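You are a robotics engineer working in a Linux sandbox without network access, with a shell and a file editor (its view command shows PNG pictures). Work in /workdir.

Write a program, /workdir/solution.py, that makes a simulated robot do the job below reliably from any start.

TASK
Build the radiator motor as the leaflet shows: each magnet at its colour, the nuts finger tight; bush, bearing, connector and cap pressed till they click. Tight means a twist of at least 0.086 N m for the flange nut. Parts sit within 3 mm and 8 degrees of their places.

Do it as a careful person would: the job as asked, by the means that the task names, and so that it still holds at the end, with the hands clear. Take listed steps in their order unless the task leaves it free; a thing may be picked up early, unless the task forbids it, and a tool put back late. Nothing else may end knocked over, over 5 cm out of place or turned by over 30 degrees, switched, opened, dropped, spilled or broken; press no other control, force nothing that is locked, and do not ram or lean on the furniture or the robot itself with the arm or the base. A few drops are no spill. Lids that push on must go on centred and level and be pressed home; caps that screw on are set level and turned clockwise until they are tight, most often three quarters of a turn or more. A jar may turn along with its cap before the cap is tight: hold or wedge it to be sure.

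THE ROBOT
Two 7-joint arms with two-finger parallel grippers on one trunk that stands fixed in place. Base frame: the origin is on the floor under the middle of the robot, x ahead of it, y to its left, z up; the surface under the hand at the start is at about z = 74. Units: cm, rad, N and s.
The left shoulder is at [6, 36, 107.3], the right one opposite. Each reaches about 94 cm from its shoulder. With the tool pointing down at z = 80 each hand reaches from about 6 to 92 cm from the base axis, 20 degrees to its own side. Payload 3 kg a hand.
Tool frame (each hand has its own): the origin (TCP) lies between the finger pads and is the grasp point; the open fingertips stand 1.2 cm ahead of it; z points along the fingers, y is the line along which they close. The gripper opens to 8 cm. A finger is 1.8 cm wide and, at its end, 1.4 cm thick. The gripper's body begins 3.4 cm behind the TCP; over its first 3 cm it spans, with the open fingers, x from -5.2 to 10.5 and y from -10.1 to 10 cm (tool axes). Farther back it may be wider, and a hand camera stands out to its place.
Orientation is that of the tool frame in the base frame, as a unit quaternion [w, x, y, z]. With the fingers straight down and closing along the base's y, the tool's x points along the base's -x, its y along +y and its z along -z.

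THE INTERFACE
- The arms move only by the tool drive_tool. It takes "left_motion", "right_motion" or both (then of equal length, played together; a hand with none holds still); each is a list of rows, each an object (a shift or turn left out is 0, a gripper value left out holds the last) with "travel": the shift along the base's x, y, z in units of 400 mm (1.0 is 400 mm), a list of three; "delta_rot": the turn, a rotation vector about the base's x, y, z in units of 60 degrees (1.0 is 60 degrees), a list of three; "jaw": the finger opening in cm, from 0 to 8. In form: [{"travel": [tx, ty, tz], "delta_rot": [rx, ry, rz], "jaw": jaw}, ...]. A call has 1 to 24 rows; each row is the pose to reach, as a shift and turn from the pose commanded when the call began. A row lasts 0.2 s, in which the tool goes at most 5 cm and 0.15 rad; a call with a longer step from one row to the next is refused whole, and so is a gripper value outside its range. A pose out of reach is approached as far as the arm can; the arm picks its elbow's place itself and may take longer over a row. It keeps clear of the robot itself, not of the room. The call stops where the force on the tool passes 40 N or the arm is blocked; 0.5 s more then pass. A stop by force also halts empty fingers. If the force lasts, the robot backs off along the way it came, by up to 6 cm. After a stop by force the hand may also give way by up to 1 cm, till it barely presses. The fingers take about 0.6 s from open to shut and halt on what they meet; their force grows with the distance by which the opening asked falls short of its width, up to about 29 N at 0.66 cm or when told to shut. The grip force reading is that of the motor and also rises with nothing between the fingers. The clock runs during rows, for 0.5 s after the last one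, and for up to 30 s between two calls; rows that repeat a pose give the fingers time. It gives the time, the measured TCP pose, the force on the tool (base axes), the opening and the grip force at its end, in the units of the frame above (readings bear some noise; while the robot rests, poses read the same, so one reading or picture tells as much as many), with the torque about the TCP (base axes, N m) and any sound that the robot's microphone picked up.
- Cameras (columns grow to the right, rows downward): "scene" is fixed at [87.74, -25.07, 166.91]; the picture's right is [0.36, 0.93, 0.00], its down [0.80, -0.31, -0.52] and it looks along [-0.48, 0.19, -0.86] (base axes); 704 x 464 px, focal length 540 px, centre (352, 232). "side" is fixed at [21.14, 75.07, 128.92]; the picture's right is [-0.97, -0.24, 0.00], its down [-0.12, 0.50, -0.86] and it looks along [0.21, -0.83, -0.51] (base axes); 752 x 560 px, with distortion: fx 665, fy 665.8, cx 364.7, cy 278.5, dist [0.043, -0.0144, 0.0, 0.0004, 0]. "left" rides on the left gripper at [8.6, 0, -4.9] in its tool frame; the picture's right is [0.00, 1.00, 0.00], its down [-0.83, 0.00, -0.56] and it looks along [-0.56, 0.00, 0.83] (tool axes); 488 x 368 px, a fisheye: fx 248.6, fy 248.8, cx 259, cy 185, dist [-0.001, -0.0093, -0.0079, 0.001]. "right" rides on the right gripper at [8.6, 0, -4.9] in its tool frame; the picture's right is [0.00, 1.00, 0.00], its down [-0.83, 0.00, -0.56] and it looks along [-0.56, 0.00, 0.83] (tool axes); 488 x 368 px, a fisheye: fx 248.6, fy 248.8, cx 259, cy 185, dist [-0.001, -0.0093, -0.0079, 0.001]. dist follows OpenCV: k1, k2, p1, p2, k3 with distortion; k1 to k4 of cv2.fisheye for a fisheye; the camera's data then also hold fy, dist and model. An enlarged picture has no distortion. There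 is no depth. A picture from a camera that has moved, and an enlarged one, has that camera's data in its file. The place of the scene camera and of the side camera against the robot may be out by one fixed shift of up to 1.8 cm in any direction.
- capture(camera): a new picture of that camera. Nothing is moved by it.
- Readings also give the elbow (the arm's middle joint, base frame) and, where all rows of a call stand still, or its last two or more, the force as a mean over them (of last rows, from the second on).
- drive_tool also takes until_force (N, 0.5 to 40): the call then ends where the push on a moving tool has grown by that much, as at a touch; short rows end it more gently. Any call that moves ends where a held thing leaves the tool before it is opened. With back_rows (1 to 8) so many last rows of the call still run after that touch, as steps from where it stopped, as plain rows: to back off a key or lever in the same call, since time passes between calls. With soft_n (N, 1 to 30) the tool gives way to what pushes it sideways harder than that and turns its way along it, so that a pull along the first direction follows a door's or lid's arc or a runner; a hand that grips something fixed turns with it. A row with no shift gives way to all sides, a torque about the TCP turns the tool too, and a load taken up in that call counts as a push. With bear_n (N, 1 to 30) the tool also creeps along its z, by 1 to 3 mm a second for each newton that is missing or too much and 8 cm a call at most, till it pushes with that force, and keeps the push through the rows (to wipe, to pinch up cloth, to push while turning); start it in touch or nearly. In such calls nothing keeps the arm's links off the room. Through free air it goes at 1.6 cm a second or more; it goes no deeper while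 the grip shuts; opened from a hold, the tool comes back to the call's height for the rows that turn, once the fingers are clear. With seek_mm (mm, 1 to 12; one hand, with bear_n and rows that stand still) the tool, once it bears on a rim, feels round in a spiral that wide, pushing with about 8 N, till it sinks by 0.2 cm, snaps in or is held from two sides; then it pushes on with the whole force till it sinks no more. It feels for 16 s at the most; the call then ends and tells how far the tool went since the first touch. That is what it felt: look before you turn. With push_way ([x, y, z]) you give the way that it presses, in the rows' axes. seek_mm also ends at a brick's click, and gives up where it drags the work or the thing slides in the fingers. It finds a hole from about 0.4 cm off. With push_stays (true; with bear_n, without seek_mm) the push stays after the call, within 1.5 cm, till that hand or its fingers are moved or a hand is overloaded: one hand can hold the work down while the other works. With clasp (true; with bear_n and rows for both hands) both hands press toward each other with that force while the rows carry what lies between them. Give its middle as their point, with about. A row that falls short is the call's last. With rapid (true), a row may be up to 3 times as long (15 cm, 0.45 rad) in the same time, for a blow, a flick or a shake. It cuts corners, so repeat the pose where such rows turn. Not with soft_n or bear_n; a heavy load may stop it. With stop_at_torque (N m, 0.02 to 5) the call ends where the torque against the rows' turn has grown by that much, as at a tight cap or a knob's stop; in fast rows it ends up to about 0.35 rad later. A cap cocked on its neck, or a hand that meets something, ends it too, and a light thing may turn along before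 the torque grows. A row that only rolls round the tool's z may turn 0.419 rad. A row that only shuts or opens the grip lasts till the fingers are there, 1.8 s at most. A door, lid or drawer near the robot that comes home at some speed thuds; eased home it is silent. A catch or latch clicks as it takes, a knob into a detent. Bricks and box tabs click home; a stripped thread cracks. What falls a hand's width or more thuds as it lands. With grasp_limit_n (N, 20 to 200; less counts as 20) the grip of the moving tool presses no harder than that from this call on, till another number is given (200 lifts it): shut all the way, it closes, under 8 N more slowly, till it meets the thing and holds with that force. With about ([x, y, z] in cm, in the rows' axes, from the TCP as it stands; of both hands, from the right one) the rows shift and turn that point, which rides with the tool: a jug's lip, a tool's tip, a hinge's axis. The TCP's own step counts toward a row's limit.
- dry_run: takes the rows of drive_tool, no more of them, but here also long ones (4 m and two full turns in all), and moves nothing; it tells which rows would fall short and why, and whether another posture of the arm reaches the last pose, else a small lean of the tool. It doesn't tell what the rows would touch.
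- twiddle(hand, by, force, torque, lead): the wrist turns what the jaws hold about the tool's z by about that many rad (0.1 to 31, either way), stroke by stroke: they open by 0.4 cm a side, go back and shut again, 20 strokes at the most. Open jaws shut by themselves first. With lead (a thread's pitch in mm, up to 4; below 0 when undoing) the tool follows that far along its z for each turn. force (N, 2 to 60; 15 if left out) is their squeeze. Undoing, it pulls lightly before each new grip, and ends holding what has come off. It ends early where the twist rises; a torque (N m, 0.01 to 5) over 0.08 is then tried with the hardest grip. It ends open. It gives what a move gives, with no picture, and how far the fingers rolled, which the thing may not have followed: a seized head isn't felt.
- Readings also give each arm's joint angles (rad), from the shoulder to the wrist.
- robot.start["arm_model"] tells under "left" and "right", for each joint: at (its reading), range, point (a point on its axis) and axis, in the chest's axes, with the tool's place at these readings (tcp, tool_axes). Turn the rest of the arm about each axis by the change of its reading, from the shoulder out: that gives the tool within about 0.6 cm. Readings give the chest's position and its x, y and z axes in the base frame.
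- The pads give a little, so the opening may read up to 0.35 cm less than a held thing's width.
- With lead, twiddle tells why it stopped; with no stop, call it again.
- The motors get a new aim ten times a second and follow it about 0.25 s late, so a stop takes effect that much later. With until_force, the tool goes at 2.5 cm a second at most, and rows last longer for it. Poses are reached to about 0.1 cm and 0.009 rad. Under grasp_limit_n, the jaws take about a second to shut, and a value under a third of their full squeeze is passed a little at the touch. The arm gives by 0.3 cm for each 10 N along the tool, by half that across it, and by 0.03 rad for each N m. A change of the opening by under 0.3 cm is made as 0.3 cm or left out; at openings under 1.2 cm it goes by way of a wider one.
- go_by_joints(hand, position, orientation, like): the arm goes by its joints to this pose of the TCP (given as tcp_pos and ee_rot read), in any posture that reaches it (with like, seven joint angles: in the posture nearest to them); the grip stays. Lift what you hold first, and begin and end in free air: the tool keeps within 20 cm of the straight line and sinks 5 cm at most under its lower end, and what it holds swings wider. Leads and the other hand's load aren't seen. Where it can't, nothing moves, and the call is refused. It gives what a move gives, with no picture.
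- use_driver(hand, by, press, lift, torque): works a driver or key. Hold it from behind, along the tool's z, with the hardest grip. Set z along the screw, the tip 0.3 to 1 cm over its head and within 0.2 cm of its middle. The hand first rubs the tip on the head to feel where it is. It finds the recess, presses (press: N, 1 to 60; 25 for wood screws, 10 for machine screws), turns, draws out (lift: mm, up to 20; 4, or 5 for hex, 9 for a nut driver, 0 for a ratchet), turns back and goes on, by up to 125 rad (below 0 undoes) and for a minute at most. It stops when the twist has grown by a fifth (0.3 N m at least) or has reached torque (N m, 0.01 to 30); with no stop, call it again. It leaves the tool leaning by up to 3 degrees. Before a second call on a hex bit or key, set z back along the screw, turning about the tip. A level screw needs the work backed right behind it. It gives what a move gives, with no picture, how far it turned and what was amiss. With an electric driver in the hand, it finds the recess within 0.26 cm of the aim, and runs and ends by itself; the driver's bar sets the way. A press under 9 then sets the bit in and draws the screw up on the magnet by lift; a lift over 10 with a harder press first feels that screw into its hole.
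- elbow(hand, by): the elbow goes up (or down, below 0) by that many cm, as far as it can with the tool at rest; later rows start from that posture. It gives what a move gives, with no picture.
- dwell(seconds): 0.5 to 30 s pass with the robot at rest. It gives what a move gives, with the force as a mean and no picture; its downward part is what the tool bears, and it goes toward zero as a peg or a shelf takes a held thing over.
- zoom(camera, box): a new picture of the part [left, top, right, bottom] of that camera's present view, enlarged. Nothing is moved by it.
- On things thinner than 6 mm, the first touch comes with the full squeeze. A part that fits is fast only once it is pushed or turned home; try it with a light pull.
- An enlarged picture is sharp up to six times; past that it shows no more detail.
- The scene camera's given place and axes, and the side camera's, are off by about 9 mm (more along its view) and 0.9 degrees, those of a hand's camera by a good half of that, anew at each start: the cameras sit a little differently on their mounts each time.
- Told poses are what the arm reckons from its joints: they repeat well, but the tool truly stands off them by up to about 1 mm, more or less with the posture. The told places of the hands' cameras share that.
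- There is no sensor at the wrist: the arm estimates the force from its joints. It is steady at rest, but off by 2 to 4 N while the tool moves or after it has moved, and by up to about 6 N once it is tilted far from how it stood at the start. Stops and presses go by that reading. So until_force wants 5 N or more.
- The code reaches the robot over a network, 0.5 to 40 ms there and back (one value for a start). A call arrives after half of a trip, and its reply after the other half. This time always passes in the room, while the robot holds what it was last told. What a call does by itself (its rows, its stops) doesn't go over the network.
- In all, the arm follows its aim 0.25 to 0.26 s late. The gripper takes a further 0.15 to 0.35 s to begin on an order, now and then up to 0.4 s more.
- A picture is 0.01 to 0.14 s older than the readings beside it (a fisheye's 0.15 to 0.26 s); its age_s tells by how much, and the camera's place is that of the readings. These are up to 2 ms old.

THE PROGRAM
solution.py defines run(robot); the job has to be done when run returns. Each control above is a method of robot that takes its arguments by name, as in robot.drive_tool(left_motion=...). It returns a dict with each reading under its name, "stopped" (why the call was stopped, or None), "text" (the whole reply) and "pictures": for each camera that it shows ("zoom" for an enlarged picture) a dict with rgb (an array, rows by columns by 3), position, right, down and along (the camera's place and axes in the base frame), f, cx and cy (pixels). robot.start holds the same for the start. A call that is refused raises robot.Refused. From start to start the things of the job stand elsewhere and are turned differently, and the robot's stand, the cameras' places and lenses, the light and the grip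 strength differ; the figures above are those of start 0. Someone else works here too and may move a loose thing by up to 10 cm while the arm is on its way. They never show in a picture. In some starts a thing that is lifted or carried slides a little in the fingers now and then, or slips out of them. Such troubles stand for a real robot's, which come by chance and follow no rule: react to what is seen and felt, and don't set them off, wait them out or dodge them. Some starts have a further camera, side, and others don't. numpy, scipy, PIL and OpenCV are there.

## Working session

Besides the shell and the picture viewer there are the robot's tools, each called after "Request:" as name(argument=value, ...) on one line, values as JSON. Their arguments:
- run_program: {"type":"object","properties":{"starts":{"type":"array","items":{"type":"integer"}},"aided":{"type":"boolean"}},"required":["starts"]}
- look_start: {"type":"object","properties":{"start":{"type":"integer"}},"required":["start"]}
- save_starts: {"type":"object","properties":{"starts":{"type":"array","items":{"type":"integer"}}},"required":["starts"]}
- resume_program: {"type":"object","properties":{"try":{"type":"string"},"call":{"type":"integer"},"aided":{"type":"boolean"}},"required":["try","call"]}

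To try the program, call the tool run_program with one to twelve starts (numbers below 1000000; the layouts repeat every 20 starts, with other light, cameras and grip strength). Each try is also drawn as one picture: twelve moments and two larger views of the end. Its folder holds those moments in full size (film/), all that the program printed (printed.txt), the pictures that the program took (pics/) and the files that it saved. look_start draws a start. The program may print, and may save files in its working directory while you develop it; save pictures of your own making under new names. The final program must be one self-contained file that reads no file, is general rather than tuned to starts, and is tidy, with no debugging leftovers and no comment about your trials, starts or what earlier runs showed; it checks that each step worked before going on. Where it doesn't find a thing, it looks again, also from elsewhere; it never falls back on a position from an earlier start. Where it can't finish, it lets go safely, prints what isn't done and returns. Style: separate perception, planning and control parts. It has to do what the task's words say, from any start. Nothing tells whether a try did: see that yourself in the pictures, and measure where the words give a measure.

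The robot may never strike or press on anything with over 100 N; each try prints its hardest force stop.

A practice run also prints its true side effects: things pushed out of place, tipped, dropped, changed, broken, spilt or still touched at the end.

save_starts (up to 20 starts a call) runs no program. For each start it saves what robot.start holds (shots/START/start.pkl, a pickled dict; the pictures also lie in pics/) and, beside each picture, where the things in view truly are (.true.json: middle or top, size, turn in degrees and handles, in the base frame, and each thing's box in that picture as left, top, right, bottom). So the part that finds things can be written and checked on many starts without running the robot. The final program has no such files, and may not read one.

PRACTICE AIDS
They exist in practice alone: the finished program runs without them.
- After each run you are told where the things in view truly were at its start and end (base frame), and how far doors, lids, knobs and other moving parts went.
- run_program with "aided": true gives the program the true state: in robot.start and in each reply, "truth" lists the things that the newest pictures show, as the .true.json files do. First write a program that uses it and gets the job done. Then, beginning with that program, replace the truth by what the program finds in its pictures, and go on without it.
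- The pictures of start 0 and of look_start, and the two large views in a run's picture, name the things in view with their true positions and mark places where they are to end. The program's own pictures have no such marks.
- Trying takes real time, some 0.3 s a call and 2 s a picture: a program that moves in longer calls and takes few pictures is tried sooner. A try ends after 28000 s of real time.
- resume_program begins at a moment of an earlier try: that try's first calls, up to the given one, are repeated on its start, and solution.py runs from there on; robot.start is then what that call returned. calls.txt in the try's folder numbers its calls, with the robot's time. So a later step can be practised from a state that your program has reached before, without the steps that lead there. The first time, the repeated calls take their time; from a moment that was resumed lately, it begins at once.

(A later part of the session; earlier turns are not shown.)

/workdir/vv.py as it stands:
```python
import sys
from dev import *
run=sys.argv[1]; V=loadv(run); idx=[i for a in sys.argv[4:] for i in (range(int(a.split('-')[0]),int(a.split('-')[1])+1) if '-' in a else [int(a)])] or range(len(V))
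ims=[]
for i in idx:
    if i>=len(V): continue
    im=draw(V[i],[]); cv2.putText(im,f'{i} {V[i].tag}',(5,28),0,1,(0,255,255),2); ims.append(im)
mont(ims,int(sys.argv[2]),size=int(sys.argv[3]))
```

```bash
cd /workdir && grep -v -E "found|puzzle|motor \[|elbow" runs/018_start40/notes.txt | cut -c1-250
```

```text
[14 v4] calibrated left [52.05 -2.   74.79 -0.03  0.07 -0.16] 0.63
[17 v4] felt True 0.01515677786444769 [-3.9  2.2  5.8]
[19 v4] recalibrated left [52.05 -2.   74.81 -0.04  0.08 -0.15] 0.64 [ 0.08  0.17 -0.2   0.35 -0.17 -0.09]
[31 v9] calibrated right [52.2  -1.97 75.03 -0.02  0.06  0.06] 0.67
[34 v9] felt True -0.0375427651997029 [-3.  -3.2  7. ]
[36 v9] recalibrated right [52.2  -1.97 74.99 -0.03  0.06  0.06] 0.67 [-0.53  0.05 -0.62  0.09 -0.1  -0.13]
[36 v9] bench [52.2  -1.97 74.99  0.    0.   -0.04] [67.98 -1.65 74.54  0.    0.   -1.9 ] [0.15 0.03 0.18] [1.5707963267948966, 4.71238898038469]
[86 v38] top bush [ 37.65 -40.83  74.09   0.     0.    -0.  ] 0
[89 v39] two bush [ 37.66 -40.85  74.09   0.     0.     0.02] [ 0.01 -0.01 -0.    0.    0.    0.02] 0.76
[91 v39] at grasp [-0.01  0.01 -0.07] [-1.3 -0.8 -1.2] [30.02 -0.    0.  ]
[92 v39] shut 1.85 40.1 [-1.4 -0.2 -0.7]
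[95 v40] held [-0.04  0.01 -0.02] [-0.19 -0.1  -0.  ] 0.71
[101 v41] down 0 [-0.02  0.01  0.28] [ 0.8 -0.7  0.9] 1.85
[102 v41] press 12 [0.   0.04 0.18] [-3.2 -3.7 11.6] 0
[103 v41] press 21 [-0.01  0.01 -0.  ] [-7.4 -6.1 20.7] 1
[108 v42] CHECK bush [-0.03 -0.06  0.19 -0.98 -0.84 -0.09] 0.57
[108 v42] >> Fitted: bush.
[114 v44] top red magnet [43.47 31.68 75.    0.    0.   76.69] 0
[117 v45] two red magnet [43.49 31.67 75.    0.    0.   76.67] [-0.01 -0.02  0.    0.    0.   -0.02] 0.8
[121 v45] at grasp [-0.    0.04  0.07] [ 0.  -2.4 -0.9] [-13.33  -0.     0.  ]
[122 v45] shut 0.56 44.8 [-0.4 -1.8 -0.4]
[125 v46] held [-0.01 -0.    0.06] [ 0.42  0.92 -0.5 ] 0.77
[131 v47] down 0 [-0.01 -0.03  1.08] [ 0.  -1.  -0.4] 0.56
[134 v48] CHECK red magnet [ 0.04 -0.06  0.07 -0.31 -0.93 -0.77] 0.74
[134 v48] >> Fitted: red magnet.
[139 v50] top red magnet [ 33.16  12.5   74.48 -79.97  55.48  68.92] 90
[141 v50] stand up -8.64 2.88 [-170.22    8.     -0.49] [40.21 14.06 76.42] [-90.  -0.   0.]
[143 v51] two red magnet [ 33.14  12.51  74.41 -79.95  57.18  69.61] [0.06 0.03 0.01 0.02 0.69 1.5 ] 0.73
[148 v51] at grasp [0.02 0.02 0.01] [-0.6 -1.3 -0.2] [-170.26    6.5     0.19]
[149 v51] shut 2.81 40.7 [-0.8 -1.2 -0.2]
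[152 v51] put down [0.04 0.01 0.08] [-1.1 -1.5  0. ]
[159 v53] top red magnet [38.75 14.04 75.23  7.61 90.01  7.42] 90
[161 v53] stand up 0.2 5.4 [ -0.1 -28.    0. ] [39.72 13.27 77.65] [-120.   56.    0.]
[163 v54] two red magnet [38.79 14.03 75.33  7.34 90.04  7.19] [-0.1   0.01  0.04 -0.03  0.02 -0.32] 0.86
[166 v54] at grasp [-0.02  0.02 -0.01] [-2.  -1.7 -1.3] [  0.1  -27.99  -0.36]
[167 v54] shut 5.31 40.9 [-2.  -1.7 -1.4]
[172 v54] put down [-0.06 -0.04  0.07] [-1.2 -1.2  0.6]
[180 v56] top red magnet [40.28 14.08 75.01  0.    0.   50.17] 0
[183 v57] two red magnet [40.31 14.09 75.    0.    0.   50.23] [ 0.03 -0.01 -0.    0.    0.    0.06] 0.83
[186 v57] at grasp [-0.01 -0.03  0.02] [-0.4 -1.  -0.4] [-39.77  -0.     0.  ]
[187 v57] shut 0.53 44.9 [-0.4 -1.  -0.7]
[191 v58] held [-0.02 -0.03 -0.03] [-0.51  0.09 -0.18] 0.78
[197 v59] down 0 [ 0.04 -0.05  1.06] [-1.5 -2.2 -0.1] 0.56
[200 v60] CHECK red magnet [-0.05 -0.02  0.02 -0.39  0.23  0.23] 0.8
[200 v60] >> Fitted: red magnet.
[206 v62] top blue magnet [ 40.69  22.13  75.    -0.    -0.   -90.18] 0
[210 v63] two blue magnet [ 40.71  22.13  75.01  -0.    -0.   -90.29] [-0.    0.02  0.01  0.    0.   -0.11] 0.82
[213 v63] at grasp [ 0.01 -0.    0.06] [-0.8 -1.9 -0.4] [-0.29 -0.    0.  ]
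[214 v63] shut 0.56 44.8 [-0.9 -2.1 -0.5]
[217 v64] held [ 0.17 -0.03  0.25] [-0.22 -1.56  3.51] 0.79
[223 v65] down 0 [-0.03 -0.09  1.12] [0.4 0.1 0. ] 0.49
[226 v66] CHECK blue magnet [ 0.03 -0.03  0.22 -0.38 -0.98  0.96] 0.71
[226 v66] >> Fitted: blue magnet.
[232 v68] top blue magnet [  31.64   19.83   74.11   -0.     -0.   -147.26] 0
[234 v68] stand up 2.4 0.6 [-57.26  -0.     0.  ] [40.3  19.59 77.86] [-30.  -0.   0.]
[236 v69] two blue magnet [  31.63   19.8    74.11   -0.     -0.   -147.14] [0.03 0.02 0.   0.   0.   0.11] 0.78
[240 v69] at grasp [-0.03  0.   -0.04] [-1.  -0.5  0.1] [-57.14  -0.     0.  ]
[241 v69] shut 0.56 45.1 [-1.2 -0.5  0. ]
[245 v69] put down [-0.05  0.05 -0.01] [-1.4 -0.4  1.2]
[252 v71] top blue magnet [  39.97   19.7    75.01   -0.     -0.   -123.81] 0
[255 v72] two blue magnet [  39.99   19.7    75.01   -0.     -0.   -123.7 ] [-0.02  0.02  0.    0.    0.    0.11] 0.84
[257 v72] at grasp [ 0.03 -0.02 -0.03] [-0.9 -1.   0.1] [-213.7   -0.     0. ]
[258 v72] shut 0.53 44.9 [-1.1 -0.9  0.5]
[262 v73] held [0.03 0.04 0.01] [-1.94  0.15 -0.26] 0.7
[265 v74] down 0 [-0.04  0.02  1.01] [-0.3 -2.2 -0.6] 0.53
[268 v75] CHECK blue magnet [-0.09 -0.    0.02 -0.98  0.7   0.75] 0.69
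[268 v75] >> Fitted: blue magnet.
[274 v77] top armature [33.78 -6.97 74.12  0.    0.   -0.05] 0
[277 v78] two armature [33.8  -7.   74.11  0.    0.    0.07] [ 0.02 -0.03 -0.01  0.    0.    0.12] 0.55
[281 v78] at grasp [-0.05 -0.01  0.02] [-0.5  1.3 -1.4] [90.07 -0.    0.  ]
[282 v78] shut 2.81 44.9 [-0.4  1.5 -1.3]
[285 v79] held [-0.02 -0.02  0.04] [0.04 0.18 0.  ] 0.54
[291 v80] down 0 [ 0.01 -0.    0.81] [-0.8  0.  -7.7] 2.81
[294 v81] CHECK armature [-0.01 -0.03  0.05  0.29  0.11 -0.  ] 0.6
[294 v81] >> Fitted: armature.
[300 v83] top plate [55.65 13.58 75.06  0.    0.   -0.16] 0
[303 v84] two plate [55.67 13.59 75.04  0.    0.   -0.15] [ 0.02  0.01 -0.02  0.    0.    0.01] 0.55
[309 v84] at grasp [0.01 0.03 0.02] [-1.7 -2.2 -0.4] [-90.15  -0.     0.  ]
[310 v84] shut 0.33 45.2 [-1.5 -2.6 -0.4]
[313 v85] held [ 0.05 -0.01  0.07] [-0.17  0.11  0.4 ] 0.52
[319 v86] down 0 [ 0.01 -0.03  0.02] [ 0.  -1.1  1.4] 0.33
[322 v87] CHECK plate [ 0.04  0.05  0.07  0.02 -0.05 -0.39] 0.6
[322 v87] >> Fitted: plate.
[326 v89] top brush [ 34.81  -0.37  74.85  -1.59 -36.06  -2.08] 36
[329 v90] two brush [ 34.83  -0.33  74.9   -1.22 -36.18  -2.06] [ 0.05  0.04  0.03  0.36 -0.11 -0.1 ] 0.85
[333 v90] at grasp [-0.03 -0.02  0.01] [-2.  -0.9  1.3] [-181.93   36.19    0.63]
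[334 v90] shut 0.76 45.2 [-1.4 -1.2  0.9]
[337 v91] held [ 0.07 -0.07  0.06] [-0.23  2.55  0.98] 0.7
[343 v92] down 0 [-0.01 -0.01  0.64] [-1.3 -2.   1.1] 0.76
[345 v93] held [-0.03 -0.    0.01] [ 0.23 -0.28 -0.05] 0.67
[351 v94] down 1 [0.04 0.01 0.63] [-1.2 -2.9  0.9] 0.76
[354 v94] down 2 [ 0.01 -0.01  0.16] [-2.1 -0.4  5.5] 0.76
[358 v95] CHECK brush [-0.01 -0.03  0.03  0.05  1.77  1.28] 0.62
[358 v95] >> Fitted: brush.
[363 v97] top brush [ 53.73 -22.14  74.98   0.     0.   164.1 ] 0
[365 v97] stand up 2.4 2.02 [74.1 -0.   0. ] [ 50.33 -25.71  76.42] [60. -0.  0.]
[367 v98] two brush [ 53.72 -22.15  75.     0.     0.   164.13] [0.01 0.   0.02 0.   0.   0.03] 0.8
[370 v98] at grasp [ 0.01 -0.05 -0.03] [ 0.   1.5 -0.5] [74.13 -0.    0.  ]
[371 v98] shut 2.01 44.6 [ 0.1  1.4 -0.6]
[374 v98] put down [-0.02  0.03  0.01] [-1.6  1.2 -1.9]
[381 v100] top brush [ 50.2  -25.96  74.98   0.     0.   150.27] 0
[384 v101] two brush [ 50.19 -25.98  75.     0.     0.   150.35] [-0.01  0.01  0.02  0.    0.    0.08] 0.82
[388 v101] at grasp [ 0.01 -0.1   0.05] [ 0.2  1.7 -1.3] [-29.65  -0.     0.  ]
[389 v101] shut 0.76 44.9 [-0.6  2.  -0.7]
[392 v102] held [-0.02 -0.05 -0.01] [-0.14 -0.95 -2.97] 0.69
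[398 v103] down 0 [-0.04  0.05  0.  ] [-0.9  0.3  2.3] 0.76
[401 v104] CHECK brush [ 0.1  -0.13  0.18 -3.7   0.36  0.36] 0.56
[401 v104] >> Fitted: brush.
[406 v106] top brush [ 57.3  -32.43  75.     0.     0.   104.91] 0
[409 v107] two brush [ 57.31 -32.43  75.01   0.     0.   104.91] [-0.   -0.01  0.01  0.    0.    0.  ] 0.84
[414 v107] at grasp [ 0.02 -0.04 -0.04] [-1.4  0.2 -0.6] [104.91  -0.     0.  ]
[415 v107] shut 0.76 44.9 [-0.8  0.4 -0.5]
[418 v108] held [ 0.06 -0.04  0.01] [ 0.15 -0.86 -0.47] 0.82
[422 v109] down 0 [ 0.05  0.05 -0.01] [-0.3  0.5  1.1] 0.76
[425 v110] CHECK brush [-0.08  0.07  0.16  0.69 -1.24 -0.78] 0.64
[425 v110] >> Fitted: brush.
[430 v112] top brush [ 63.7  -17.04  75.     0.     0.   111.59] 0
[432 v112] stand up 2.38 2.02 [21.59 -0.    0.  ] [ 54.03 -28.23  76.4 ] [60. -0.  0.]
[434 v113] two brush [ 63.7  -17.08  75.03   0.     0.   111.64] [-0.03  0.02  0.03  0.    0.    0.05] 0.78
[436 v113] at grasp [-0.04  0.01  0.01] [-0.7  0.1 -2. ] [21.64 -0.    0.  ]
[437 v113] shut 2.01 42.5 [-1.2  0.8 -1.9]
[440 v113] put down [ 0.05 -0.03  0.01] [ 0.5  1.6 -1. ]
[447 v115] top brush [ 54.24 -27.98  74.98   0.     0.   149.84] 0
[450 v116] two brush [ 54.25 -27.99  75.     0.     0.   149.89] [-0.01  0.01  0.02  0.    0.    0.05] 0.77
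[454 v116] at grasp [-0.02  0.02  0.02] [-1.5  1.8 -0.8] [-30.11  -0.     0.  ]
[455 v116] shut 0.76 44.4 [-1.6  1.7 -0.8]
[458 v117] held [-0.01  0.02 -0.02] [-0.   -1.03 -0.56] 0.8
[464 v118] down 0 [ 0.01 -0.03  0.03] [-0.3  1.   1.3] 0.76
[467 v119] CHECK brush [0.04 0.06 0.13 2.51 0.72 3.15] 0.61
[467 v119] >> Fitted: brush.
[472 v121] top spacer [ 31.39 -32.39  74.09   0.     0.    -0.  ] 0
[474 v121] stand up 1.76 1.7 [45. 16. -0.] [ 40.04 -32.19  76.6 ] [60. 16.  0.]
[476 v122] two spacer [ 31.4  -32.4   74.1    0.     0.    -0.05] [ 0.01 -0.    0.    0.    0.   -0.05] 0.67
[478 v122] at grasp [ 0.02  0.02 -0.05] [-0.8  0.5 -2.6] [44.95 16.   -0.  ]
[479 v122] shut 1.55 38.5 [ 0.3  0.6 -0.8]
[481 v122] >> The spacer has to be taken again: the right arm was stopped: stopped in row 11 (right hand): the held thing left the tool; the commanded pose is now the measured one.
[486 v124] top spacer [ 39.99 -32.03  74.99   0.     0.    -0.  ] 0
[489 v125] two spacer [ 40.   -32.04  74.99   0.     0.    -0.04] [ 0.01 -0.01 -0.    0.    0.   -0.04] 0.68
[491 v125] at grasp [ 0.04  0.01 -0.02] [-0.1  0.5 -0.1] [44.96 -0.    0.  ]
[492 v125] shut 1.55 35.6 [-2.4 -0.2 -2. ]
[495 v126] held [-0.09  0.01 -0.02] [ 0.15 -1.79 -0.  ] 0.57
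[498 v127] down 0 [0.03 0.03 0.  ] [-2.1  0.8  1.8] 1.55
[501 v128] CHECK spacer [-0.03 -0.01  0.04  0.11 -2.14  0.02] 0.65
[501 v128] >> Fitted: spacer.
[506 v131] top bearing [ 63.92 -28.96  74.99   0.     0.     0.  ] 0
[509 v132] two bearing [ 63.92 -28.95  74.99   0.     0.     0.02] [ 0.    0.01 -0.    0.    0.    0.02] 0.73
[511 v132] at grasp [-0.   -0.02 -0.08] [-1.2  2.3 -0.4] [45.02 -0.    0.  ]
[512 v132] shut 2.44 39.6 [-1.2  2.3 -0.6]
[514 v132] >> The bearing did not go in: the right arm was stopped: stopped in row 4 (right hand): the held thing left the tool; the commanded pose is now the measured one.
[521 v135] gone stand [ 56.07 -17.95  75.53]
[522 v136] top bearing [ 61.68 -23.89  74.99   0.     0.    -0.  ] 0
[525 v137] two bearing [ 61.69 -23.89  75.     0.     0.     0.02] [0.01 0.   0.   0.   0.   0.02] 0.7
[529 v137] at grasp [ 0.01 -0.03  0.01] [-0.5  0.5 -2. ] [60.02 -0.    0.  ]
[530 v137] shut 2.48 41.3 [-0.5  0.3 -1.3]
[533 v138] held [-0.   -0.02  0.  ] [-0.16  0.57  0.  ] 0.7
[537 v139] down 0 [0.04 0.02 0.1 ] [-0.7 -0.2  2.3] 2.48
[538 v139] press 12 [0.14 0.11 0.07] [-1.9 -1.  12.1] 0
[539 v139] press 21 [ 0.13  0.18 -0.04] [-4.4 -0.6 19.9] 1
[544 v140] CHECK bearing [-0.02  0.02 -0.02  0.44  0.15 -0.01] 0.7
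[544 v140] >> Fitted: bearing.
[549 v142] top shield [59.75 30.18 75.07  0.    0.   26.03] 0
[552 v143] two shield [59.73 30.19 75.05  0.    0.   26.04] [-0.01  0.02 -0.02  0.    0.    0.01] 0.56
[556 v143] at grasp [ 0.08  0.01 -0.03] [-0.6 -1.4 -1.2] [-48.96  -0.     0.  ]
[557 v143] shut 3.17 44.1 [-2.4 -2.2  0. ]
[560 v144] held [-0.07 -0.01  0.05] [-0.    0.54 -0.15] 0.59
[563 v145] down 0 [-0.01 -0.03 -0.  ] [ 0.  -2.3  0.9] 3.17
[566 v146] CHECK shield [ 0.02 -0.02  0.04  0.56  0.24 -0.07] 0.6
[566 v146] >> Fitted: shield.
[571 v148] top nut [ 39.21 -17.98  74.98   0.     0.     0.14] 0
[574 v149] two nut [ 39.23 -17.98  74.99   0.     0.     0.12] [ 0.02  0.01  0.01  0.    0.   -0.02] 0.74
[576 v149] at grasp [-0.03  0.04  0.08] [-0.3  0.2  0.7] [60.12 -0.    0.  ]
[577 v149] shut 1.12 42.7 [-0.7  0.7 -0.2]
[580 v150] held [0.   0.03 0.01] [ 0.08  0.5  -0.2 ] 0.73
[586 v151] down 0 [ 0.03 -0.02  0.61] [-1.5  1.4  0.6] 1.12
[589 v151] twiddle 0.13 0.31 [ 0.01 -0.06  1.82] ['fingers rolled: 18.85', 'strokes: 7']
[594 v151] twiddle 0.13 0.06 [-0.01 -0.04  1.58] ['fingers rolled: 15.708', 'strokes: 6']
[597 v151] twiddle 0.13 0.02 [ 0.02 -0.14  1.57] ['fingers rolled: 2.356', 'strokes: 3', 'stopped: the twist at the wrist rose to the torque asked for']
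[602 v151] twiddle 0.15 -0.01 [ 0.01 -0.1   1.61] ['fingers rolled: 1.92', 'strokes: 6', 'stopped: the twist at the wrist rose to the torque asked for']
[604 v152] CHECK nut [-0.02  0.04 -0.01  2.59 -0.42 -9.45] 0.54
[604 v152] >> Fitted: nut.
[608 v154] top nut [ 30.97 -19.66  74.09   0.     0.    33.85] 0
[610 v154] stand up 2.4 1.21 [93.85 -0.    0.  ] [ 40.49 -19.44  76.4 ] [60. -0.  0.]
[612 v155] two nut [ 30.96 -19.65  74.1    0.     0.    34.3 ] [-0.01  0.02  0.01  0.    0.    0.45] 0.75
[616 v155] at grasp [-0.03 -0.05  0.07] [ 0.9  0.7 -0.3] [94.3 -0.   0. ]
[617 v155] shut 1.35 44.5 [-0.1  0.9  0.2]
[620 v155] put down [0.05 0.06 0.  ] [-1.4  0.6 -0.3]
[627 v157] top nut [ 40.44 -19.57  74.99   0.     0.    38.66] 0
[630 v158] two nut [ 40.42 -19.55  75.02   0.     0.    38.95] [-0.    0.03  0.03  0.    0.    0.3 ] 0.65
[634 v158] at grasp [-0.05 -0.05  0.01] [-0.7  0.4 -0.7] [98.95 -0.    0.  ]
[635 v158] shut 1.12 43.7 [ 0.2 -0.4 -0.3]
[638 v159] held [-0.05 -0.06 -0.03] [ 0.5   0.37 -0.24] 0.84
[644 v160] down 0 [-0.05  0.    0.64] [-0.1  0.7  0.8] 1.12
[650 v160] twiddle 0.13 0.34 [-0.01 -0.01  1.91] ['fingers rolled: 18.85', 'strokes: 7']
[652 v160] twiddle 0.13 0.09 [-0.03 -0.07  1.68] ['fingers rolled: 15.708', 'strokes: 6']
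[654 v160] twiddle 0.13 0.05 [-0.04 -0.06  1.55] ['fingers rolled: 2.356', 'strokes: 3', 'stopped: the twist at the wrist rose to the torque asked for']
[659 v160] twiddle 0.15 0.05 [-0.04 -0.09  1.56] ['fingers rolled: 0.035', 'strokes: 2', 'stopped: the twist at the wrist rose to the torque asked for']
[661 v161] CHECK nut [-0.03 -0.03  0.02 -1.19  0.43 -4.64] 0.61
[661 v161] >> Fitted: nut.
[665 v163] top nut [ 33.24 -27.83  74.09   0.     0.    32.88] 0
[667 v163] stand up 2.38 1.21 [32.88  8.   -0.  ] [ 39.95 -28.36  76.52] [60.  8.  0.]
[669 v164] two nut [ 33.26 -27.84  74.11   0.     0.    33.  ] [ 0.01 -0.02  0.01  0.    0.    0.12] 0.12
[669 v164] >> The nut has to be taken again: the nut is not where it was.
[678 v168] top nut [ 31.89 -37.18  74.09   0.     0.    32.03] 0
[680 v168] stand up 2.35 1.21 [32.03 16.   -0.  ] [ 40.02 -32.22  76.61] [60. 16.  0.]
[682 v169] two nut [ 31.87 -37.18  74.08   0.     0.    32.37] [-0.01  0.01 -0.01  0.    0.    0.34] 0.78
[686 v169] at grasp [ 0.04 -0.    0.01] [-0.1 -0.1 -0.2] [32.37 16.   -0.  ]
[687 v169] shut 1.12 37.6 [ 0.   0.  -0.1]
[690 v169] put down [ 0.   -0.05  0.05] [-0.9  0.1 -1.7]
[697 v171] top nut [ 40.25 -31.94  75.     0.     0.    -0.16] 0
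[700 v172] two nut [ 40.26 -31.93  75.02   0.     0.     0.08] [0.   0.01 0.02 0.   0.   0.24] 0.6
[702 v172] at grasp [-0.03  0.04  0.05] [-1.1  0.4  0.1] [60.08 -0.    0.  ]
[703 v172] shut 1.12 45.1 [-1.2  0.3  0. ]
[706 v173] held [-0.03  0.03 -0.02] [0.07 0.34 0.15] 0.86
[711 v174] down 0 [ 0.05 -0.02  0.61] [-0.4  0.6 -1.3] 1.12
[717 v174] twiddle 0.13 0.31 [ 0.03 -0.02  1.93] ['fingers rolled: 19.024', 'strokes: 7']
[722 v174] twiddle 0.13 0.06 [ 0.03 -0.04  1.63] ['fingers rolled: 15.533', 'strokes: 6']
[725 v174] twiddle 0.13 0.01 [0.07 0.03 1.64] ['fingers rolled: 3.229', 'strokes: 4', 'stopped: the twist at the wrist rose to the torque asked for']
[727 v174] twiddle 0.15 0.01 [0.02 0.01 1.67] ['fingers rolled: 0.035', 'strokes: 2', 'stopped: the twist at the wrist rose to the torque asked for']
[729 v175] CHECK nut [ 0.03  0.01 -0.02 -2.43 -0.54 44.24] 0.58
[729 v175] >> Fitted: nut.
[733 v177] top nut [ 33.92 -44.21  74.09   0.     0.    25.99] 0
[735 v177] stand up 2.39 1.21 [25.99  8.   -0.  ] [ 39.95 -32.36  76.52] [60.  8.  0.]
[737 v178] two nut [ 33.92 -44.2   74.09   0.     0.    26.28] [ 0.    0.01 -0.    0.    0.    0.29] 0.77
[742 v178] at grasp [ 0.04 -0.01  0.03] [-0.2  0.3  0.3] [26.28  8.   -0.  ]
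[743 v178] shut 1.12 43.7 [ 0.2 -0.9  0.5]
[746 v178] put down [-0.03  0.05 -0.03] [-0.9  0.1 -0.7]
[753 v180] top nut [ 40.23 -31.97  74.99   0.     0.    -0.3 ] 0
[756 v181] two nut [ 40.24 -31.97  74.99   0.     0.    -0.17] [0.   0.   0.   0.   0.   0.13] 0.61
[760 v181] at grasp [-0.01 -0.02 -0.02] [-1.  -0.1 -1. ] [59.83 -0.    0.  ]
[761 v181] shut 1.09 43.0 [ 0.4  0.1 -1.4]
[764 v182] held [-0.01 -0.02 -0.01] [-0.02  0.5  -0.23] 0.78
[768 v183] down 0 [0.02 0.01 0.6 ] [-0.5  0.  -0.4] 1.09
[770 v183] twiddle 0.13 0.3 [-0.05 -0.04  1.96] ['fingers rolled: 18.85', 'strokes: 7']
[775 v183] twiddle 0.13 0.05 [-0.04 -0.08  1.66] ['fingers rolled: 15.708', 'strokes: 6']
[779 v183] twiddle 0.13 0.0 [-0.06 -0.03  1.56] ['fingers rolled: 3.211', 'strokes: 4', 'stopped: the twist at the wrist rose to the torque asked for']
[781 v183] twiddle 0.15 -0.03 [ 0.   -0.1   1.58] ['fingers rolled: 2.007', 'strokes: 2']
[783 v184] CHECK nut [-0.03 -0.01 -0.01  1.14  0.85 48.1 ] 0.57
[783 v184] >> Fitted: nut.
[787 v186] top cap [ 43.11 -47.61  74.04   0.     0.     0.1 ] 0
[790 v187] two cap [ 43.14 -47.59  74.04   0.     0.     0.16] [ 0.03  0.02 -0.    0.    0.    0.05] 0.61
[794 v187] at grasp [-0.04  0.01  0.04] [-0.9 -0.3 -1.2] [30.16 -0.    0.  ]
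[795 v187] shut 3.17 8.7 [-0.7 -0.4 -1. ]
[797 v187] >> The cap has to be taken again: the fingers did not close on it as planned.
[802 v189] top cap [ 43.13 -47.6   74.05   0.     0.     0.1 ] 0
[805 v190] two cap [ 43.15 -47.59  74.03   0.     0.     0.15] [ 0.02  0.01 -0.02  0.    0.    0.05] 0.61
[807 v190] at grasp [-0.01  0.01 -0.03] [ 1.6 -0.6 -0.6] [30.15 -0.    0.  ]
[808 v190] shut 3.17 8.8 [-1.3 -1.  -2. ]
[810 v190] >> The cap has to be taken again: the fingers did not close on it as planned.
[815 v192] top cap [ 43.16 -47.6   74.04   0.     0.     0.11] 0
[818 v193] two cap [ 43.19 -47.58  74.04   0.     0.     0.16] [ 0.02  0.02 -0.01  0.    0.    0.05] 0.61
[820 v193] at grasp [ 0.   -0.02 -0.02] [-0.4  0.  -1. ] [30.16 -0.    0.  ]
[821 v193] shut 3.17 9.1 [-0.4  0.  -1. ]
[823 v193] >> The cap has to be taken again: the fingers did not close on it as planned.
[828 v195] top cap [ 43.16 -47.62  74.04   0.     0.     0.1 ] 0
[831 v196] two cap [ 43.18 -47.6   74.04   0.     0.     0.15] [ 0.02  0.02 -0.    0.    0.    0.05] 0.62
[835 v196] at grasp [-0.02 -0.02  0.03] [ 0.5 -0.3 -0.8] [30.15 -0.    0.  ]
[836 v196] shut 3.14 9.1 [ 0.4 -0.4 -0.7]
[838 v196] >> The cap has to be taken again: the fingers did not close on it as planned.
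[843 v198] top cap [ 43.16 -47.61  74.05   0.     0.     0.09] 0
[846 v199] two cap [ 43.19 -47.61  74.04   0.     0.     0.14] [ 0.02  0.01 -0.01  0.    0.    0.04] 0.63
[848 v199] at grasp [ 0.04  0.   -0.05] [ 0.7  0.3 -1.3] [30.14 -0.    0.  ]
[849 v199] shut 3.14 9.3 [ 1.1  0.6 -0.6]
[851 v199] >> The cap has to be taken again: the fingers did not close on it as planned.
[856 v201] top cap [ 43.18 -47.64  74.05   0.     0.     0.1 ] 0
[859 v202] two cap [ 43.2  -47.63  74.04   0.     0.     0.14] [ 0.02  0.01 -0.    0.    0.    0.04] 0.62
[863 v202] at grasp [0.02 0.01 0.03] [-0.3 -0.4 -0.4] [30.14 -0.    0.  ]
[864 v202] shut 3.2 8.5 [ 0.2 -0.1 -1. ]
[866 v202] >> The cap has to be taken again: the fingers did not close on it as planned.
[871 v204] top cap [ 43.18 -47.65  74.05   0.     0.     0.1 ] 0
[874 v205] two cap [ 43.19 -47.64  74.03   0.     0.     0.14] [ 0.01  0.01 -0.02  0.    0.    0.04] 0.63
[880 v205] at grasp [-0.08 -0.01  0.  ] [-1.3 -0.9 -1. ] [30.14 -0.    0.  ]
[881 v205] shut 3.17 8.3 [-0.7 -0.4 -2.1]
[883 v205] >> The cap has to be taken again: the fingers did not close on it as planned.
[883 v205] >> Stopped, as the cap could not be taken. Not fitted: 1 x cap, 1 x connector.
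[885 v205] cpu 170 t 1799.8
```

```bash
cd /workdir && ls -l --time-style=full-iso runs/018_start40 runs/018_start43 | cut -c24-120; ls -l --time-style=full-iso runs/018_start40/pics | sed -n '2p;$p'; python3 vv.py 018_start40 4 380 184-189 163 164
```

```text
t    18880 1970-01-01 00:00:00.000000000 +0000 calls.txt
t     4096 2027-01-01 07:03:13.519960952 +0000 film
t  1486833 1970-01-01 00:00:00.000000000 +0000 film.png
t    25741 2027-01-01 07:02:41.955959798 +0000 notes.txt
t    20480 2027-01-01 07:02:32.105395529 +0000 pics
t      987 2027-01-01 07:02:39.492832279 +0000 printed.txt
t   535897 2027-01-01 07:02:41.954516662 +0000 replies.txt
t   105569 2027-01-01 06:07:44.009321435 +0000 solution.py
t 66074033 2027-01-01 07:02:32.119959439 +0000 views.pks



t    17794 1970-01-01 00:00:00.000000000 +0000 calls.txt
t     4096 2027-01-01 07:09:02.147973694 +0000 film
t  1566460 1970-01-01 00:00:00.000000000 +0000 film.png
t    24915 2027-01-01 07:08:34.892648926 +0000 notes.txt
t    20480 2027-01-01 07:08:26.525271024 +0000 pics
t     1031 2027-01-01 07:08:32.690712567 +0000 printed.txt
t   506646 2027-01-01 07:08:34.892648926 +0000 replies.txt
t   105569 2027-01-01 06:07:44.148852737 +0000 solution.py
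t 52885727 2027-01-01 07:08:26.539972392 +0000 views.pks
-rw-r--r-- 1 agent agent    265 1970-01-01 00:00:00.000000000 +0000 000_left.json
-rw-r--r-- 1 agent agent 351508 1970-01-01 00:00:00.000000000 +0000 938_zoom.png
```

View /workdir/pics/v.png

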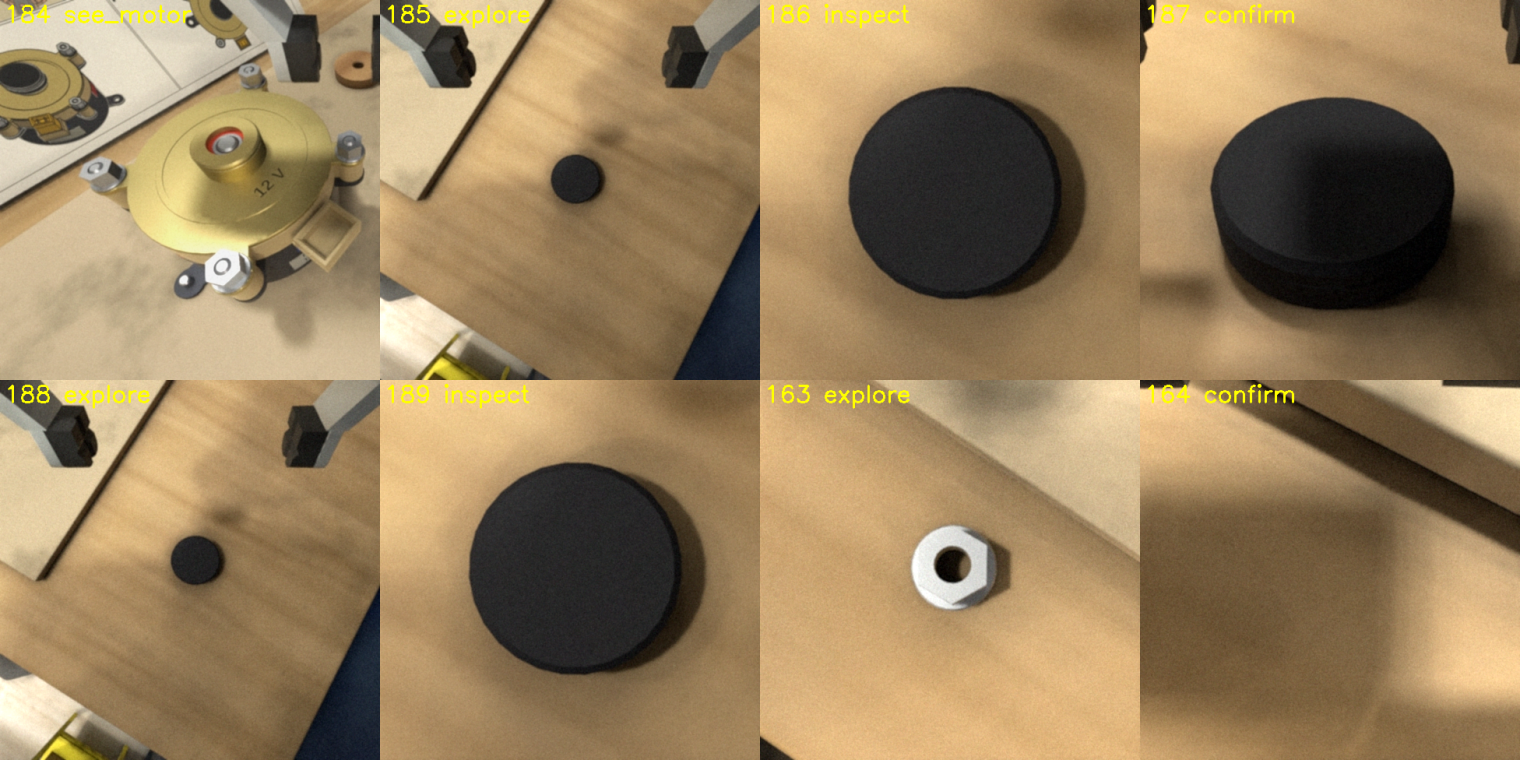

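```bash
cd /workdir && for r in 016 017; do for d in runs/${r}_*; do echo $d $(stat -c %y $d/solution.py | cut -c12-19) $(stat -c %y $d/printed.txt | cut -c12-19) $(tail -n1 $d/calls.txt | cut -c1-40); done; done; grep -l "cap" runs/01[0-5]*/printed.txt; grep -n -i -A14 "cap" runs/015*/printed.txt | cut -c1-200 | tail -n 42; grep -n "'cap'\|\"cap\"" runs/015*/solution.py | cut -c1-200 | tail
```

```text
runs/016_start20 04:05:51 04:06:52 107 167.9 s drive_tool
runs/016_start21 04:05:38 04:08:09 110 178.6 s drive_tool
runs/016_start22 04:05:53 04:06:54 110 160.1 s drive_tool
runs/016_start23 04:05:38 04:08:01 108 169.0 s drive_tool
runs/016_start24 04:06:04 04:08:02 95 140.2 s drive_tool
runs/016_start25 04:05:53 04:07:50 106 159.6 s drive_tool
runs/016_start26 04:05:39 04:06:40 102 159.8 s drive_tool
runs/016_start27 04:05:38 04:06:36 39 65.8 s zoom
runs/016_start28 04:06:06 04:07:52 104 166.6 s drive_tool
runs/016_start29 04:05:53 04:07:50 106 162.4 s drive_tool
runs/017_start40 05:31:32 05:44:51 565 706.5 s drive_tool
runs/017_start42 05:31:31 05:46:46 616 834.1 s drive_tool
runs/017_start43 05:31:32 05:34:42 108 151.5 s drive_tool
runs/015_start0/printed.txt
28:[45 v14] CHECK cap [ 0.01  0.03  0.07  1.71 -1.71  0.  ] 0.55
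29-[47 v15] top [ 33.1  -14.55  75.01 -70.38  72.03  68.28] 0.91
30-[49 v15] stand up -7.685073485977635 0.0 1.406257223291519 [ 39.14 -13.55  76.41] [89.5 -0.   0. ]
31-[51 v16] two [ 33.05 -14.52  74.85 -68.49  70.    69.46] 0.82
32-[55 v16] at grasp True [-0.01  0.    0.03] [-0.5  0.   0.8] [-0.53 -0.11  0.07]
33-[56 v16] shut 2.54 29.2 [-0.5  0.1  0.7]
34-[58 v17] held [-0.03  0.05  0.08  0.3   0.55  0.06] [-0.02  0.05  0.07] 0.66
35-[64 v19] top [  40.45  -13.96   75.82  126.79   -1.41 -127.26] 0.89
36-[66 v19] stand up 1.1482485248314087 52.0 2.1579137255759684 [ 38.35 -13.39  77.16] [150.18  52.     0.  ]
37-[68 v20] two [  40.42  -13.92   75.73 -125.75    0.54  128.42] 0.81
38-[70 v20] at grasp True [ 0.02 -0.01  0.01] [-1.8 -0.3  1.7] [ -0.39 -31.    -0.07]
39-[71 v20] shut 1.94 29.0 [-1.6 -0.3  1.7]
40-[74 v21] held [-0.01  0.03  0.07 -0.15 -1.43  0.05] [-0.05  0.03  0.04] 0.78
41-[80 v23] top [ 39.01 -13.75  74.99  -0.     0.   -29.79] 0.72
42-[83 v24] two [ 39.01 -13.77  75.     0.    -0.   -29.91] 0.77
340:    "cap": Shape(bevelled(0, 2.0, 0.95, 0, 0.06), spacing=0.08),
776:    "cap": grips_from_above(0.2, 4.0, ROUND),
795:    elif thing.kind in ("bush", "spacer", "bearing", "nut", "cap"):
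1257:    add('cap','cap',43.05,-47.6,74); add('armature','armature',33.7,-7,74); add('plate','plate',55.6,13.47,74.9,0); add('shield','shield',59.67,30.04,74.9,26)
1295:    hold=h.fetch(R,N['cap'],[SEAT['cap']])
1296:    tool,seat=h.offer(hold,[SEAT['cap']],0.8)
1297:    down(R,tool,8,0.6); h.see_held(hold); press(R,12); press(R,26); h.see_held(hold); R.creep(0.7*Z); R.grip(5); check(h,R,'cap',seat,3,(.05,.05,0))
```

```bash
cd /workdir && grep -v -E "found|puzzle|motor \[|elbow|at grasp|two |shut" runs/018_start43/notes.txt | cut -c1-200 | head -n 125 | awk 'NR<22 || NR>48'; grep -A22 "^#795 " runs/018_start40/replies.txt | grep -v left_ | cut -c1-250
```

```text
[15 v4] calibrated left [47.12  3.01 74.84 -0.02  0.02  0.09] 0.68
[18 v4] felt True -0.033358264659440806 [-1.2  1.8  7.8]
[20 v4] recalibrated left [47.12  3.   74.8  -0.03  0.02  0.09] 0.68 [-0.1  -0.41  0.18  0.    0.13  0.06]
[32 v9] calibrated right [47.08  3.08 75.03 -0.08 -0.09  0.23] 0.75
[35 v9] felt True -0.009701302020829417 [-1.7 -1.8  6.5]
[37 v9] recalibrated right [47.08  3.08 75.02 -0.09 -0.11  0.24] 0.75 [-0.11  0.07 -0.01 -0.39 -0.03 -0.27]
[37 v9] bench [47.08  3.08 75.02  0.    0.    0.16] [61.2   0.47 74.57  0.    0.    1.05] [-0.03  0.08  0.22] [1.5707963267948966, 4.71238898038469]
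[92 v42] top bush [ 66.88 -28.69  74.12   0.     0.    -0.03] 0
[103 v44] held [-0.04 -0.04 -0.  ] [ 0.75  0.16 -0.  ] 0.71
[104 v45] >> The bush did not go in: it has slid too far in the fingers.
[108 v45] put down [-0.06  0.07  0.07] [-0.4 -0.8  1.7]
[115 v47] top bush [ 41.17 -18.93  75.02   0.     0.    -0.  ] 0
[126 v49] held [-0.02  0.02  0.02] [-0.06 -0.1  -0.  ] 0.7
[131 v50] down 0 [0.03 0.   0.19] [-0.3 -1.8  6. ] 1.85
[132 v50] press 12 [0.03 0.01 0.17] [-2.5 -4.3 12.9] 0
[133 v50] press 21 [ 0.02  0.06 -0.11] [-6.1 -3.9 19.9] 1
[138 v51] CHECK bush [ 0.04 -0.05  0.15 -0.5  -2.41 -0.11] 0.62
[138 v51] >> Fitted: bush.
[144 v53] top red magnet [33.01 11.03 75.03  0.    0.   42.28] 0
[155 v55] held [ 0.02 -0.03  0.04] [ 1.11  1.39 -1.8 ] 0.83
[161 v56] down 0 [-0.01  0.01  1.07] [ 0.3 -1.1 -0.3] 0.53
[304 v90] down 0 [ 0.04 -0.01  0.03] [ 0.7 -0.7  0.1] 0.33
[307 v91] CHECK plate [ 0.05 -0.01  0.1   0.09  0.35  0.01] 0.67
[307 v91] >> Fitted: plate.
[313 v93] top brush [ 57.02 -20.37  75.03   0.     0.    48.53] 0
[321 v94] >> The brush did not go in: the hand has no room at the seat.
[325 v94] put down [ 0.02 -0.01 -0.  ] [ 0.3 -0.2  0.8]
[332 v96] top brush [ 51.25 -20.9   75.03   0.     0.    60.15] 0
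[343 v98] held [ 0.    0.01 -0.  ] [ 0.35 -0.5  -0.26] 0.81
[346 v99] down 0 [0.04 0.04 0.08] [-1.8 -2.4  5.5] 0.79
[350 v100] CHECK brush [-0.08  0.05  0.18 -0.79 -1.42 -1.2 ] 0.59
[350 v100] >> Fitted: brush.
[356 v102] top brush [ 28.3    5.04  74.11   0.     0.   139.22] 0
[358 v102] stand up 1.89 0.88 [-40.78  -0.     0.  ] [35.05 13.64 76.44] [-90.  -0.   0.]
[360 v103] >> The brush has to be taken again: the brush is not where it was.
[369 v107] top brush [ 26.04  -0.2   74.14   0.     0.   136.69] 0
[375 v108] >> The brush did not go in: the hand has no room at the seat.
[379 v108] put down [-0.02  0.03  0.06] [-0.2 -1.  -0.1]
[386 v110] top brush [35.08 13.11 75.03  0.    0.   90.29] 0
[396 v112] held [-0.06  0.01 -0.04] [-0.56 -1.08 -0.44] 0.81
[401 v113] down 0 [-0.02  0.02  0.07] [-0.1 -2.   2.5] 0.79
[404 v114] CHECK brush [0.01 0.   0.02 0.07 0.57 0.32] 0.58
[404 v114] >> Fitted: brush.
[410 v116] top brush [ 27.41 -18.1   74.13   0.     0.    60.8 ] 0
[412 v116] stand up 2.3 2.02 [150.8 -16.   -0. ] [ 41.15 -16.92  76.63] [ 60. -16.   0.]
[423 v117] put down [-0.01  0.02  0.02] [-2.3 -3.4  9. ]
[431 v119] top brush [ 41.18 -16.88  75.03   0.     0.   150.84] 0
[443 v121] held [-0.01 -0.01  0.01] [ 0.32 -0.9  -0.04] 0.84
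[447 v122] down 0 [-0.    0.03  0.07] [-1.3 -1.2  2.7] 0.79
[450 v123] CHECK brush [-0.12  0.05  0.18 -1.47  0.58 -1.14] 0.6
[450 v123] >> Fitted: brush.
[454 v125] top brush [ 34.98 -36.1   74.13   0.     0.     4.49] 0
[456 v125] stand up 2.32 2.02 [ 94.49 -16.     0.  ] [ 41.15 -16.92  76.63] [ 60. -16.   0.]
[457 v125] >> The brush has to be taken again: the right arm was stopped: stopped in row 14 (right hand): the arm was blocked (forearm on something outside); the commanded pose is now the measured one
[462 v127] top brush [ 34.95 -36.1   74.13   0.     0.     4.49] 0
[464 v127] stand up 2.32 2.02 [ 94.49 -16.     0.  ] [ 41.15 -16.92  76.63] [ 60. -16.   0.]
[475 v128] put down [0.11 0.04 0.06] [-0.3 -1.7  0.6]
[482 v130] top brush [ 41.32 -16.86  75.03   0.     0.   150.38] 0
[493 v132] held [ 0.01 -0.02  0.02] [-0.27 -0.49 -0.62] 0.75
[498 v133] down 0 [ 0.02 -0.01  0.08] [-0.9 -1.2  3.2] 0.79
[501 v134] CHECK brush [-0.1  -0.02  0.18  1.04 -0.5   1.62] 0.64
[501 v134] >> Fitted: brush.
[506 v136] top spacer [ 59.31 -36.17  74.12   0.     0.    -0.  ] 0
[520 v138] held [-0.01  0.06  0.04] [ 0.67 -1.34  0.  ] 0.65
[526 v139] down 0 [ 0.05 -0.02  0.  ] [ 0.3 -0.1  2.5] 1.58
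[529 v140] CHECK spacer [-0.02 -0.09  0.09  0.89 -0.54  0.  ] 0.69
[529 v140] >> Fitted: spacer.
[533 v142] top bearing [ 44.71 -26.13  75.02   0.     0.     0.  ] 0
[542 v144] held [-0.03 -0.03  0.01] [0.05 0.01 0.  ] 0.75
[548 v145] down 0 [-0.01  0.03  0.48] [ 0.  -0.5  0.5] 2.48
[549 v145] press 12 [0.13 0.11 0.05] [-1.6 -1.5 12.8] 0
[550 v145] press 21 [ 0.16  0.19 -0.09] [-2.2 -2.6 20.3] 1
[555 v146] CHECK bearing [ 0.02 -0.07  0.04  0.36 -0.    0.  ] 0.77
[555 v146] >> Fitted: bearing.
[560 v148] top shield [ 57.87  33.85  75.09   0.     0.   167.07] 0
[570 v150] held [-0.06 -0.03 -0.01] [-0.26 -0.25  0.09] 0.55
[576 v151] down 0 [-0.01 -0.02 -0.04] [ 0.8 -2.7 -1.1] 3.17
[579 v152] CHECK shield [ 0.13  0.03  0.07 -0.17  0.49  0.1 ] 0.61
[579 v152] >> Fitted: shield.
[586 v154] top nut [ 34.1  -12.91  75.01   0.     0.     0.06] 0
[595 v156] held [0.04 0.01 0.03] [0.17 0.4  0.12] 0.71
[598 v157] down 0 [-0.01 -0.03  0.53] [-0.8 -0.6  1.5] 1.16
[600 v157] twiddle 0.13 0.23 [-0.02  0.01  1.66] ['stops so far: 2', 'fingers rolled: 19.024', 'strokes: 7']
[603 v157] twiddle 0.13 -0.02 [-0.01 -0.03  1.54] ['stops so far: 2', 'fingers rolled: 15.533', 'strokes: 6']
[605 v157] twiddle 0.13 -0.07 [-0.02 -0.02  1.5 ] ['stops so far: 2', 'fingers rolled: 3.229', 'strokes: 4', 'stopped: the twist at the wrist rose to the torque asked for']
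[610 v157] twiddle 0.15 -0.1 [ 0.03 -0.09  1.59] ['stops so far: 2', 'fingers rolled: 2.007', 'strokes: 2']
[612 v158] CHECK nut [ 0.01  0.02  0.11 -0.85  0.92 -8.98] 0.68
[612 v158] >> Fitted: nut.
[616 v160] top nut [ 32.84 -19.35  75.02   0.     0.     8.72] 0
[625 v162] held [-0.   -0.    0.02] [0.08 0.36 0.04] 0.85
[629 v163] down 0 [-0.    0.06  0.86] [-0.6 -0.9  0.4] 1.12
[631 v164] held [-0.01  0.    0.01] [ 0.    0.3  -0.06] 0.84
[634 v165] down 1 [ 0.   -0.01  0.89] [-0.5 -1.3  1. ] 1.12
[640 v165] down 2 [-0.    0.03  0.64] [-0.4 -1.5  1.7] 1.12
[646 v165] twiddle 0.13 0.34 [-0.01 -0.08  1.74] ['stops so far: 2', 'fingers rolled: 18.85', 'strokes: 7']
[651 v165] twiddle 0.13 0.09 [-0.03 -0.07  1.66] ['stops so far: 2', 'fingers rolled: 15.708', 'strokes: 6']
[656 v165] twiddle 0.13 0.04 [-0.03 -0.04  1.58] ['stops so far: 2', 'fingers rolled: 3.229', 'strokes: 4', 'stopped: the twist at the wrist rose to the torque asked for']
[659 v165] twiddle 0.15 0.01 [-0.03 -0.09  1.56] ['stops so far: 2', 'fingers rolled: 2.007', 'strokes: 4']
#795 drive_tool {'right_motion': (2, [0.0, 0.0, 0.0], 3.0)}
t: 1702.1
right_tcp_pos: [43.09, -47.58, 75.37]
right_ee_rot: [0.001, -0.261, 0.965, -0.002]
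right_force: [-0.7, -0.4, -1.0]
right_mean force: [-0.74, -0.42, -1.12]
right_moment: [-0.02, -0.05, 0.19]
right_opening: 3.17
right_grasp_force: 8.7
right_joint angles: [0.026, 0.391, -0.185, 2.665, 0.641, 0.112, -1.311]
right_elbow: [25.6, -37.01, 133.38]
right joints allow a turn about the tool's z of: [3.84, -3.665]
chest position: [-0.0, -0.01, 107.3]
chest axes: [[1.0, 0.0, 0.0], [0.0, 1.0, 0.0], [0.0, 0.0, 1.0]]
```

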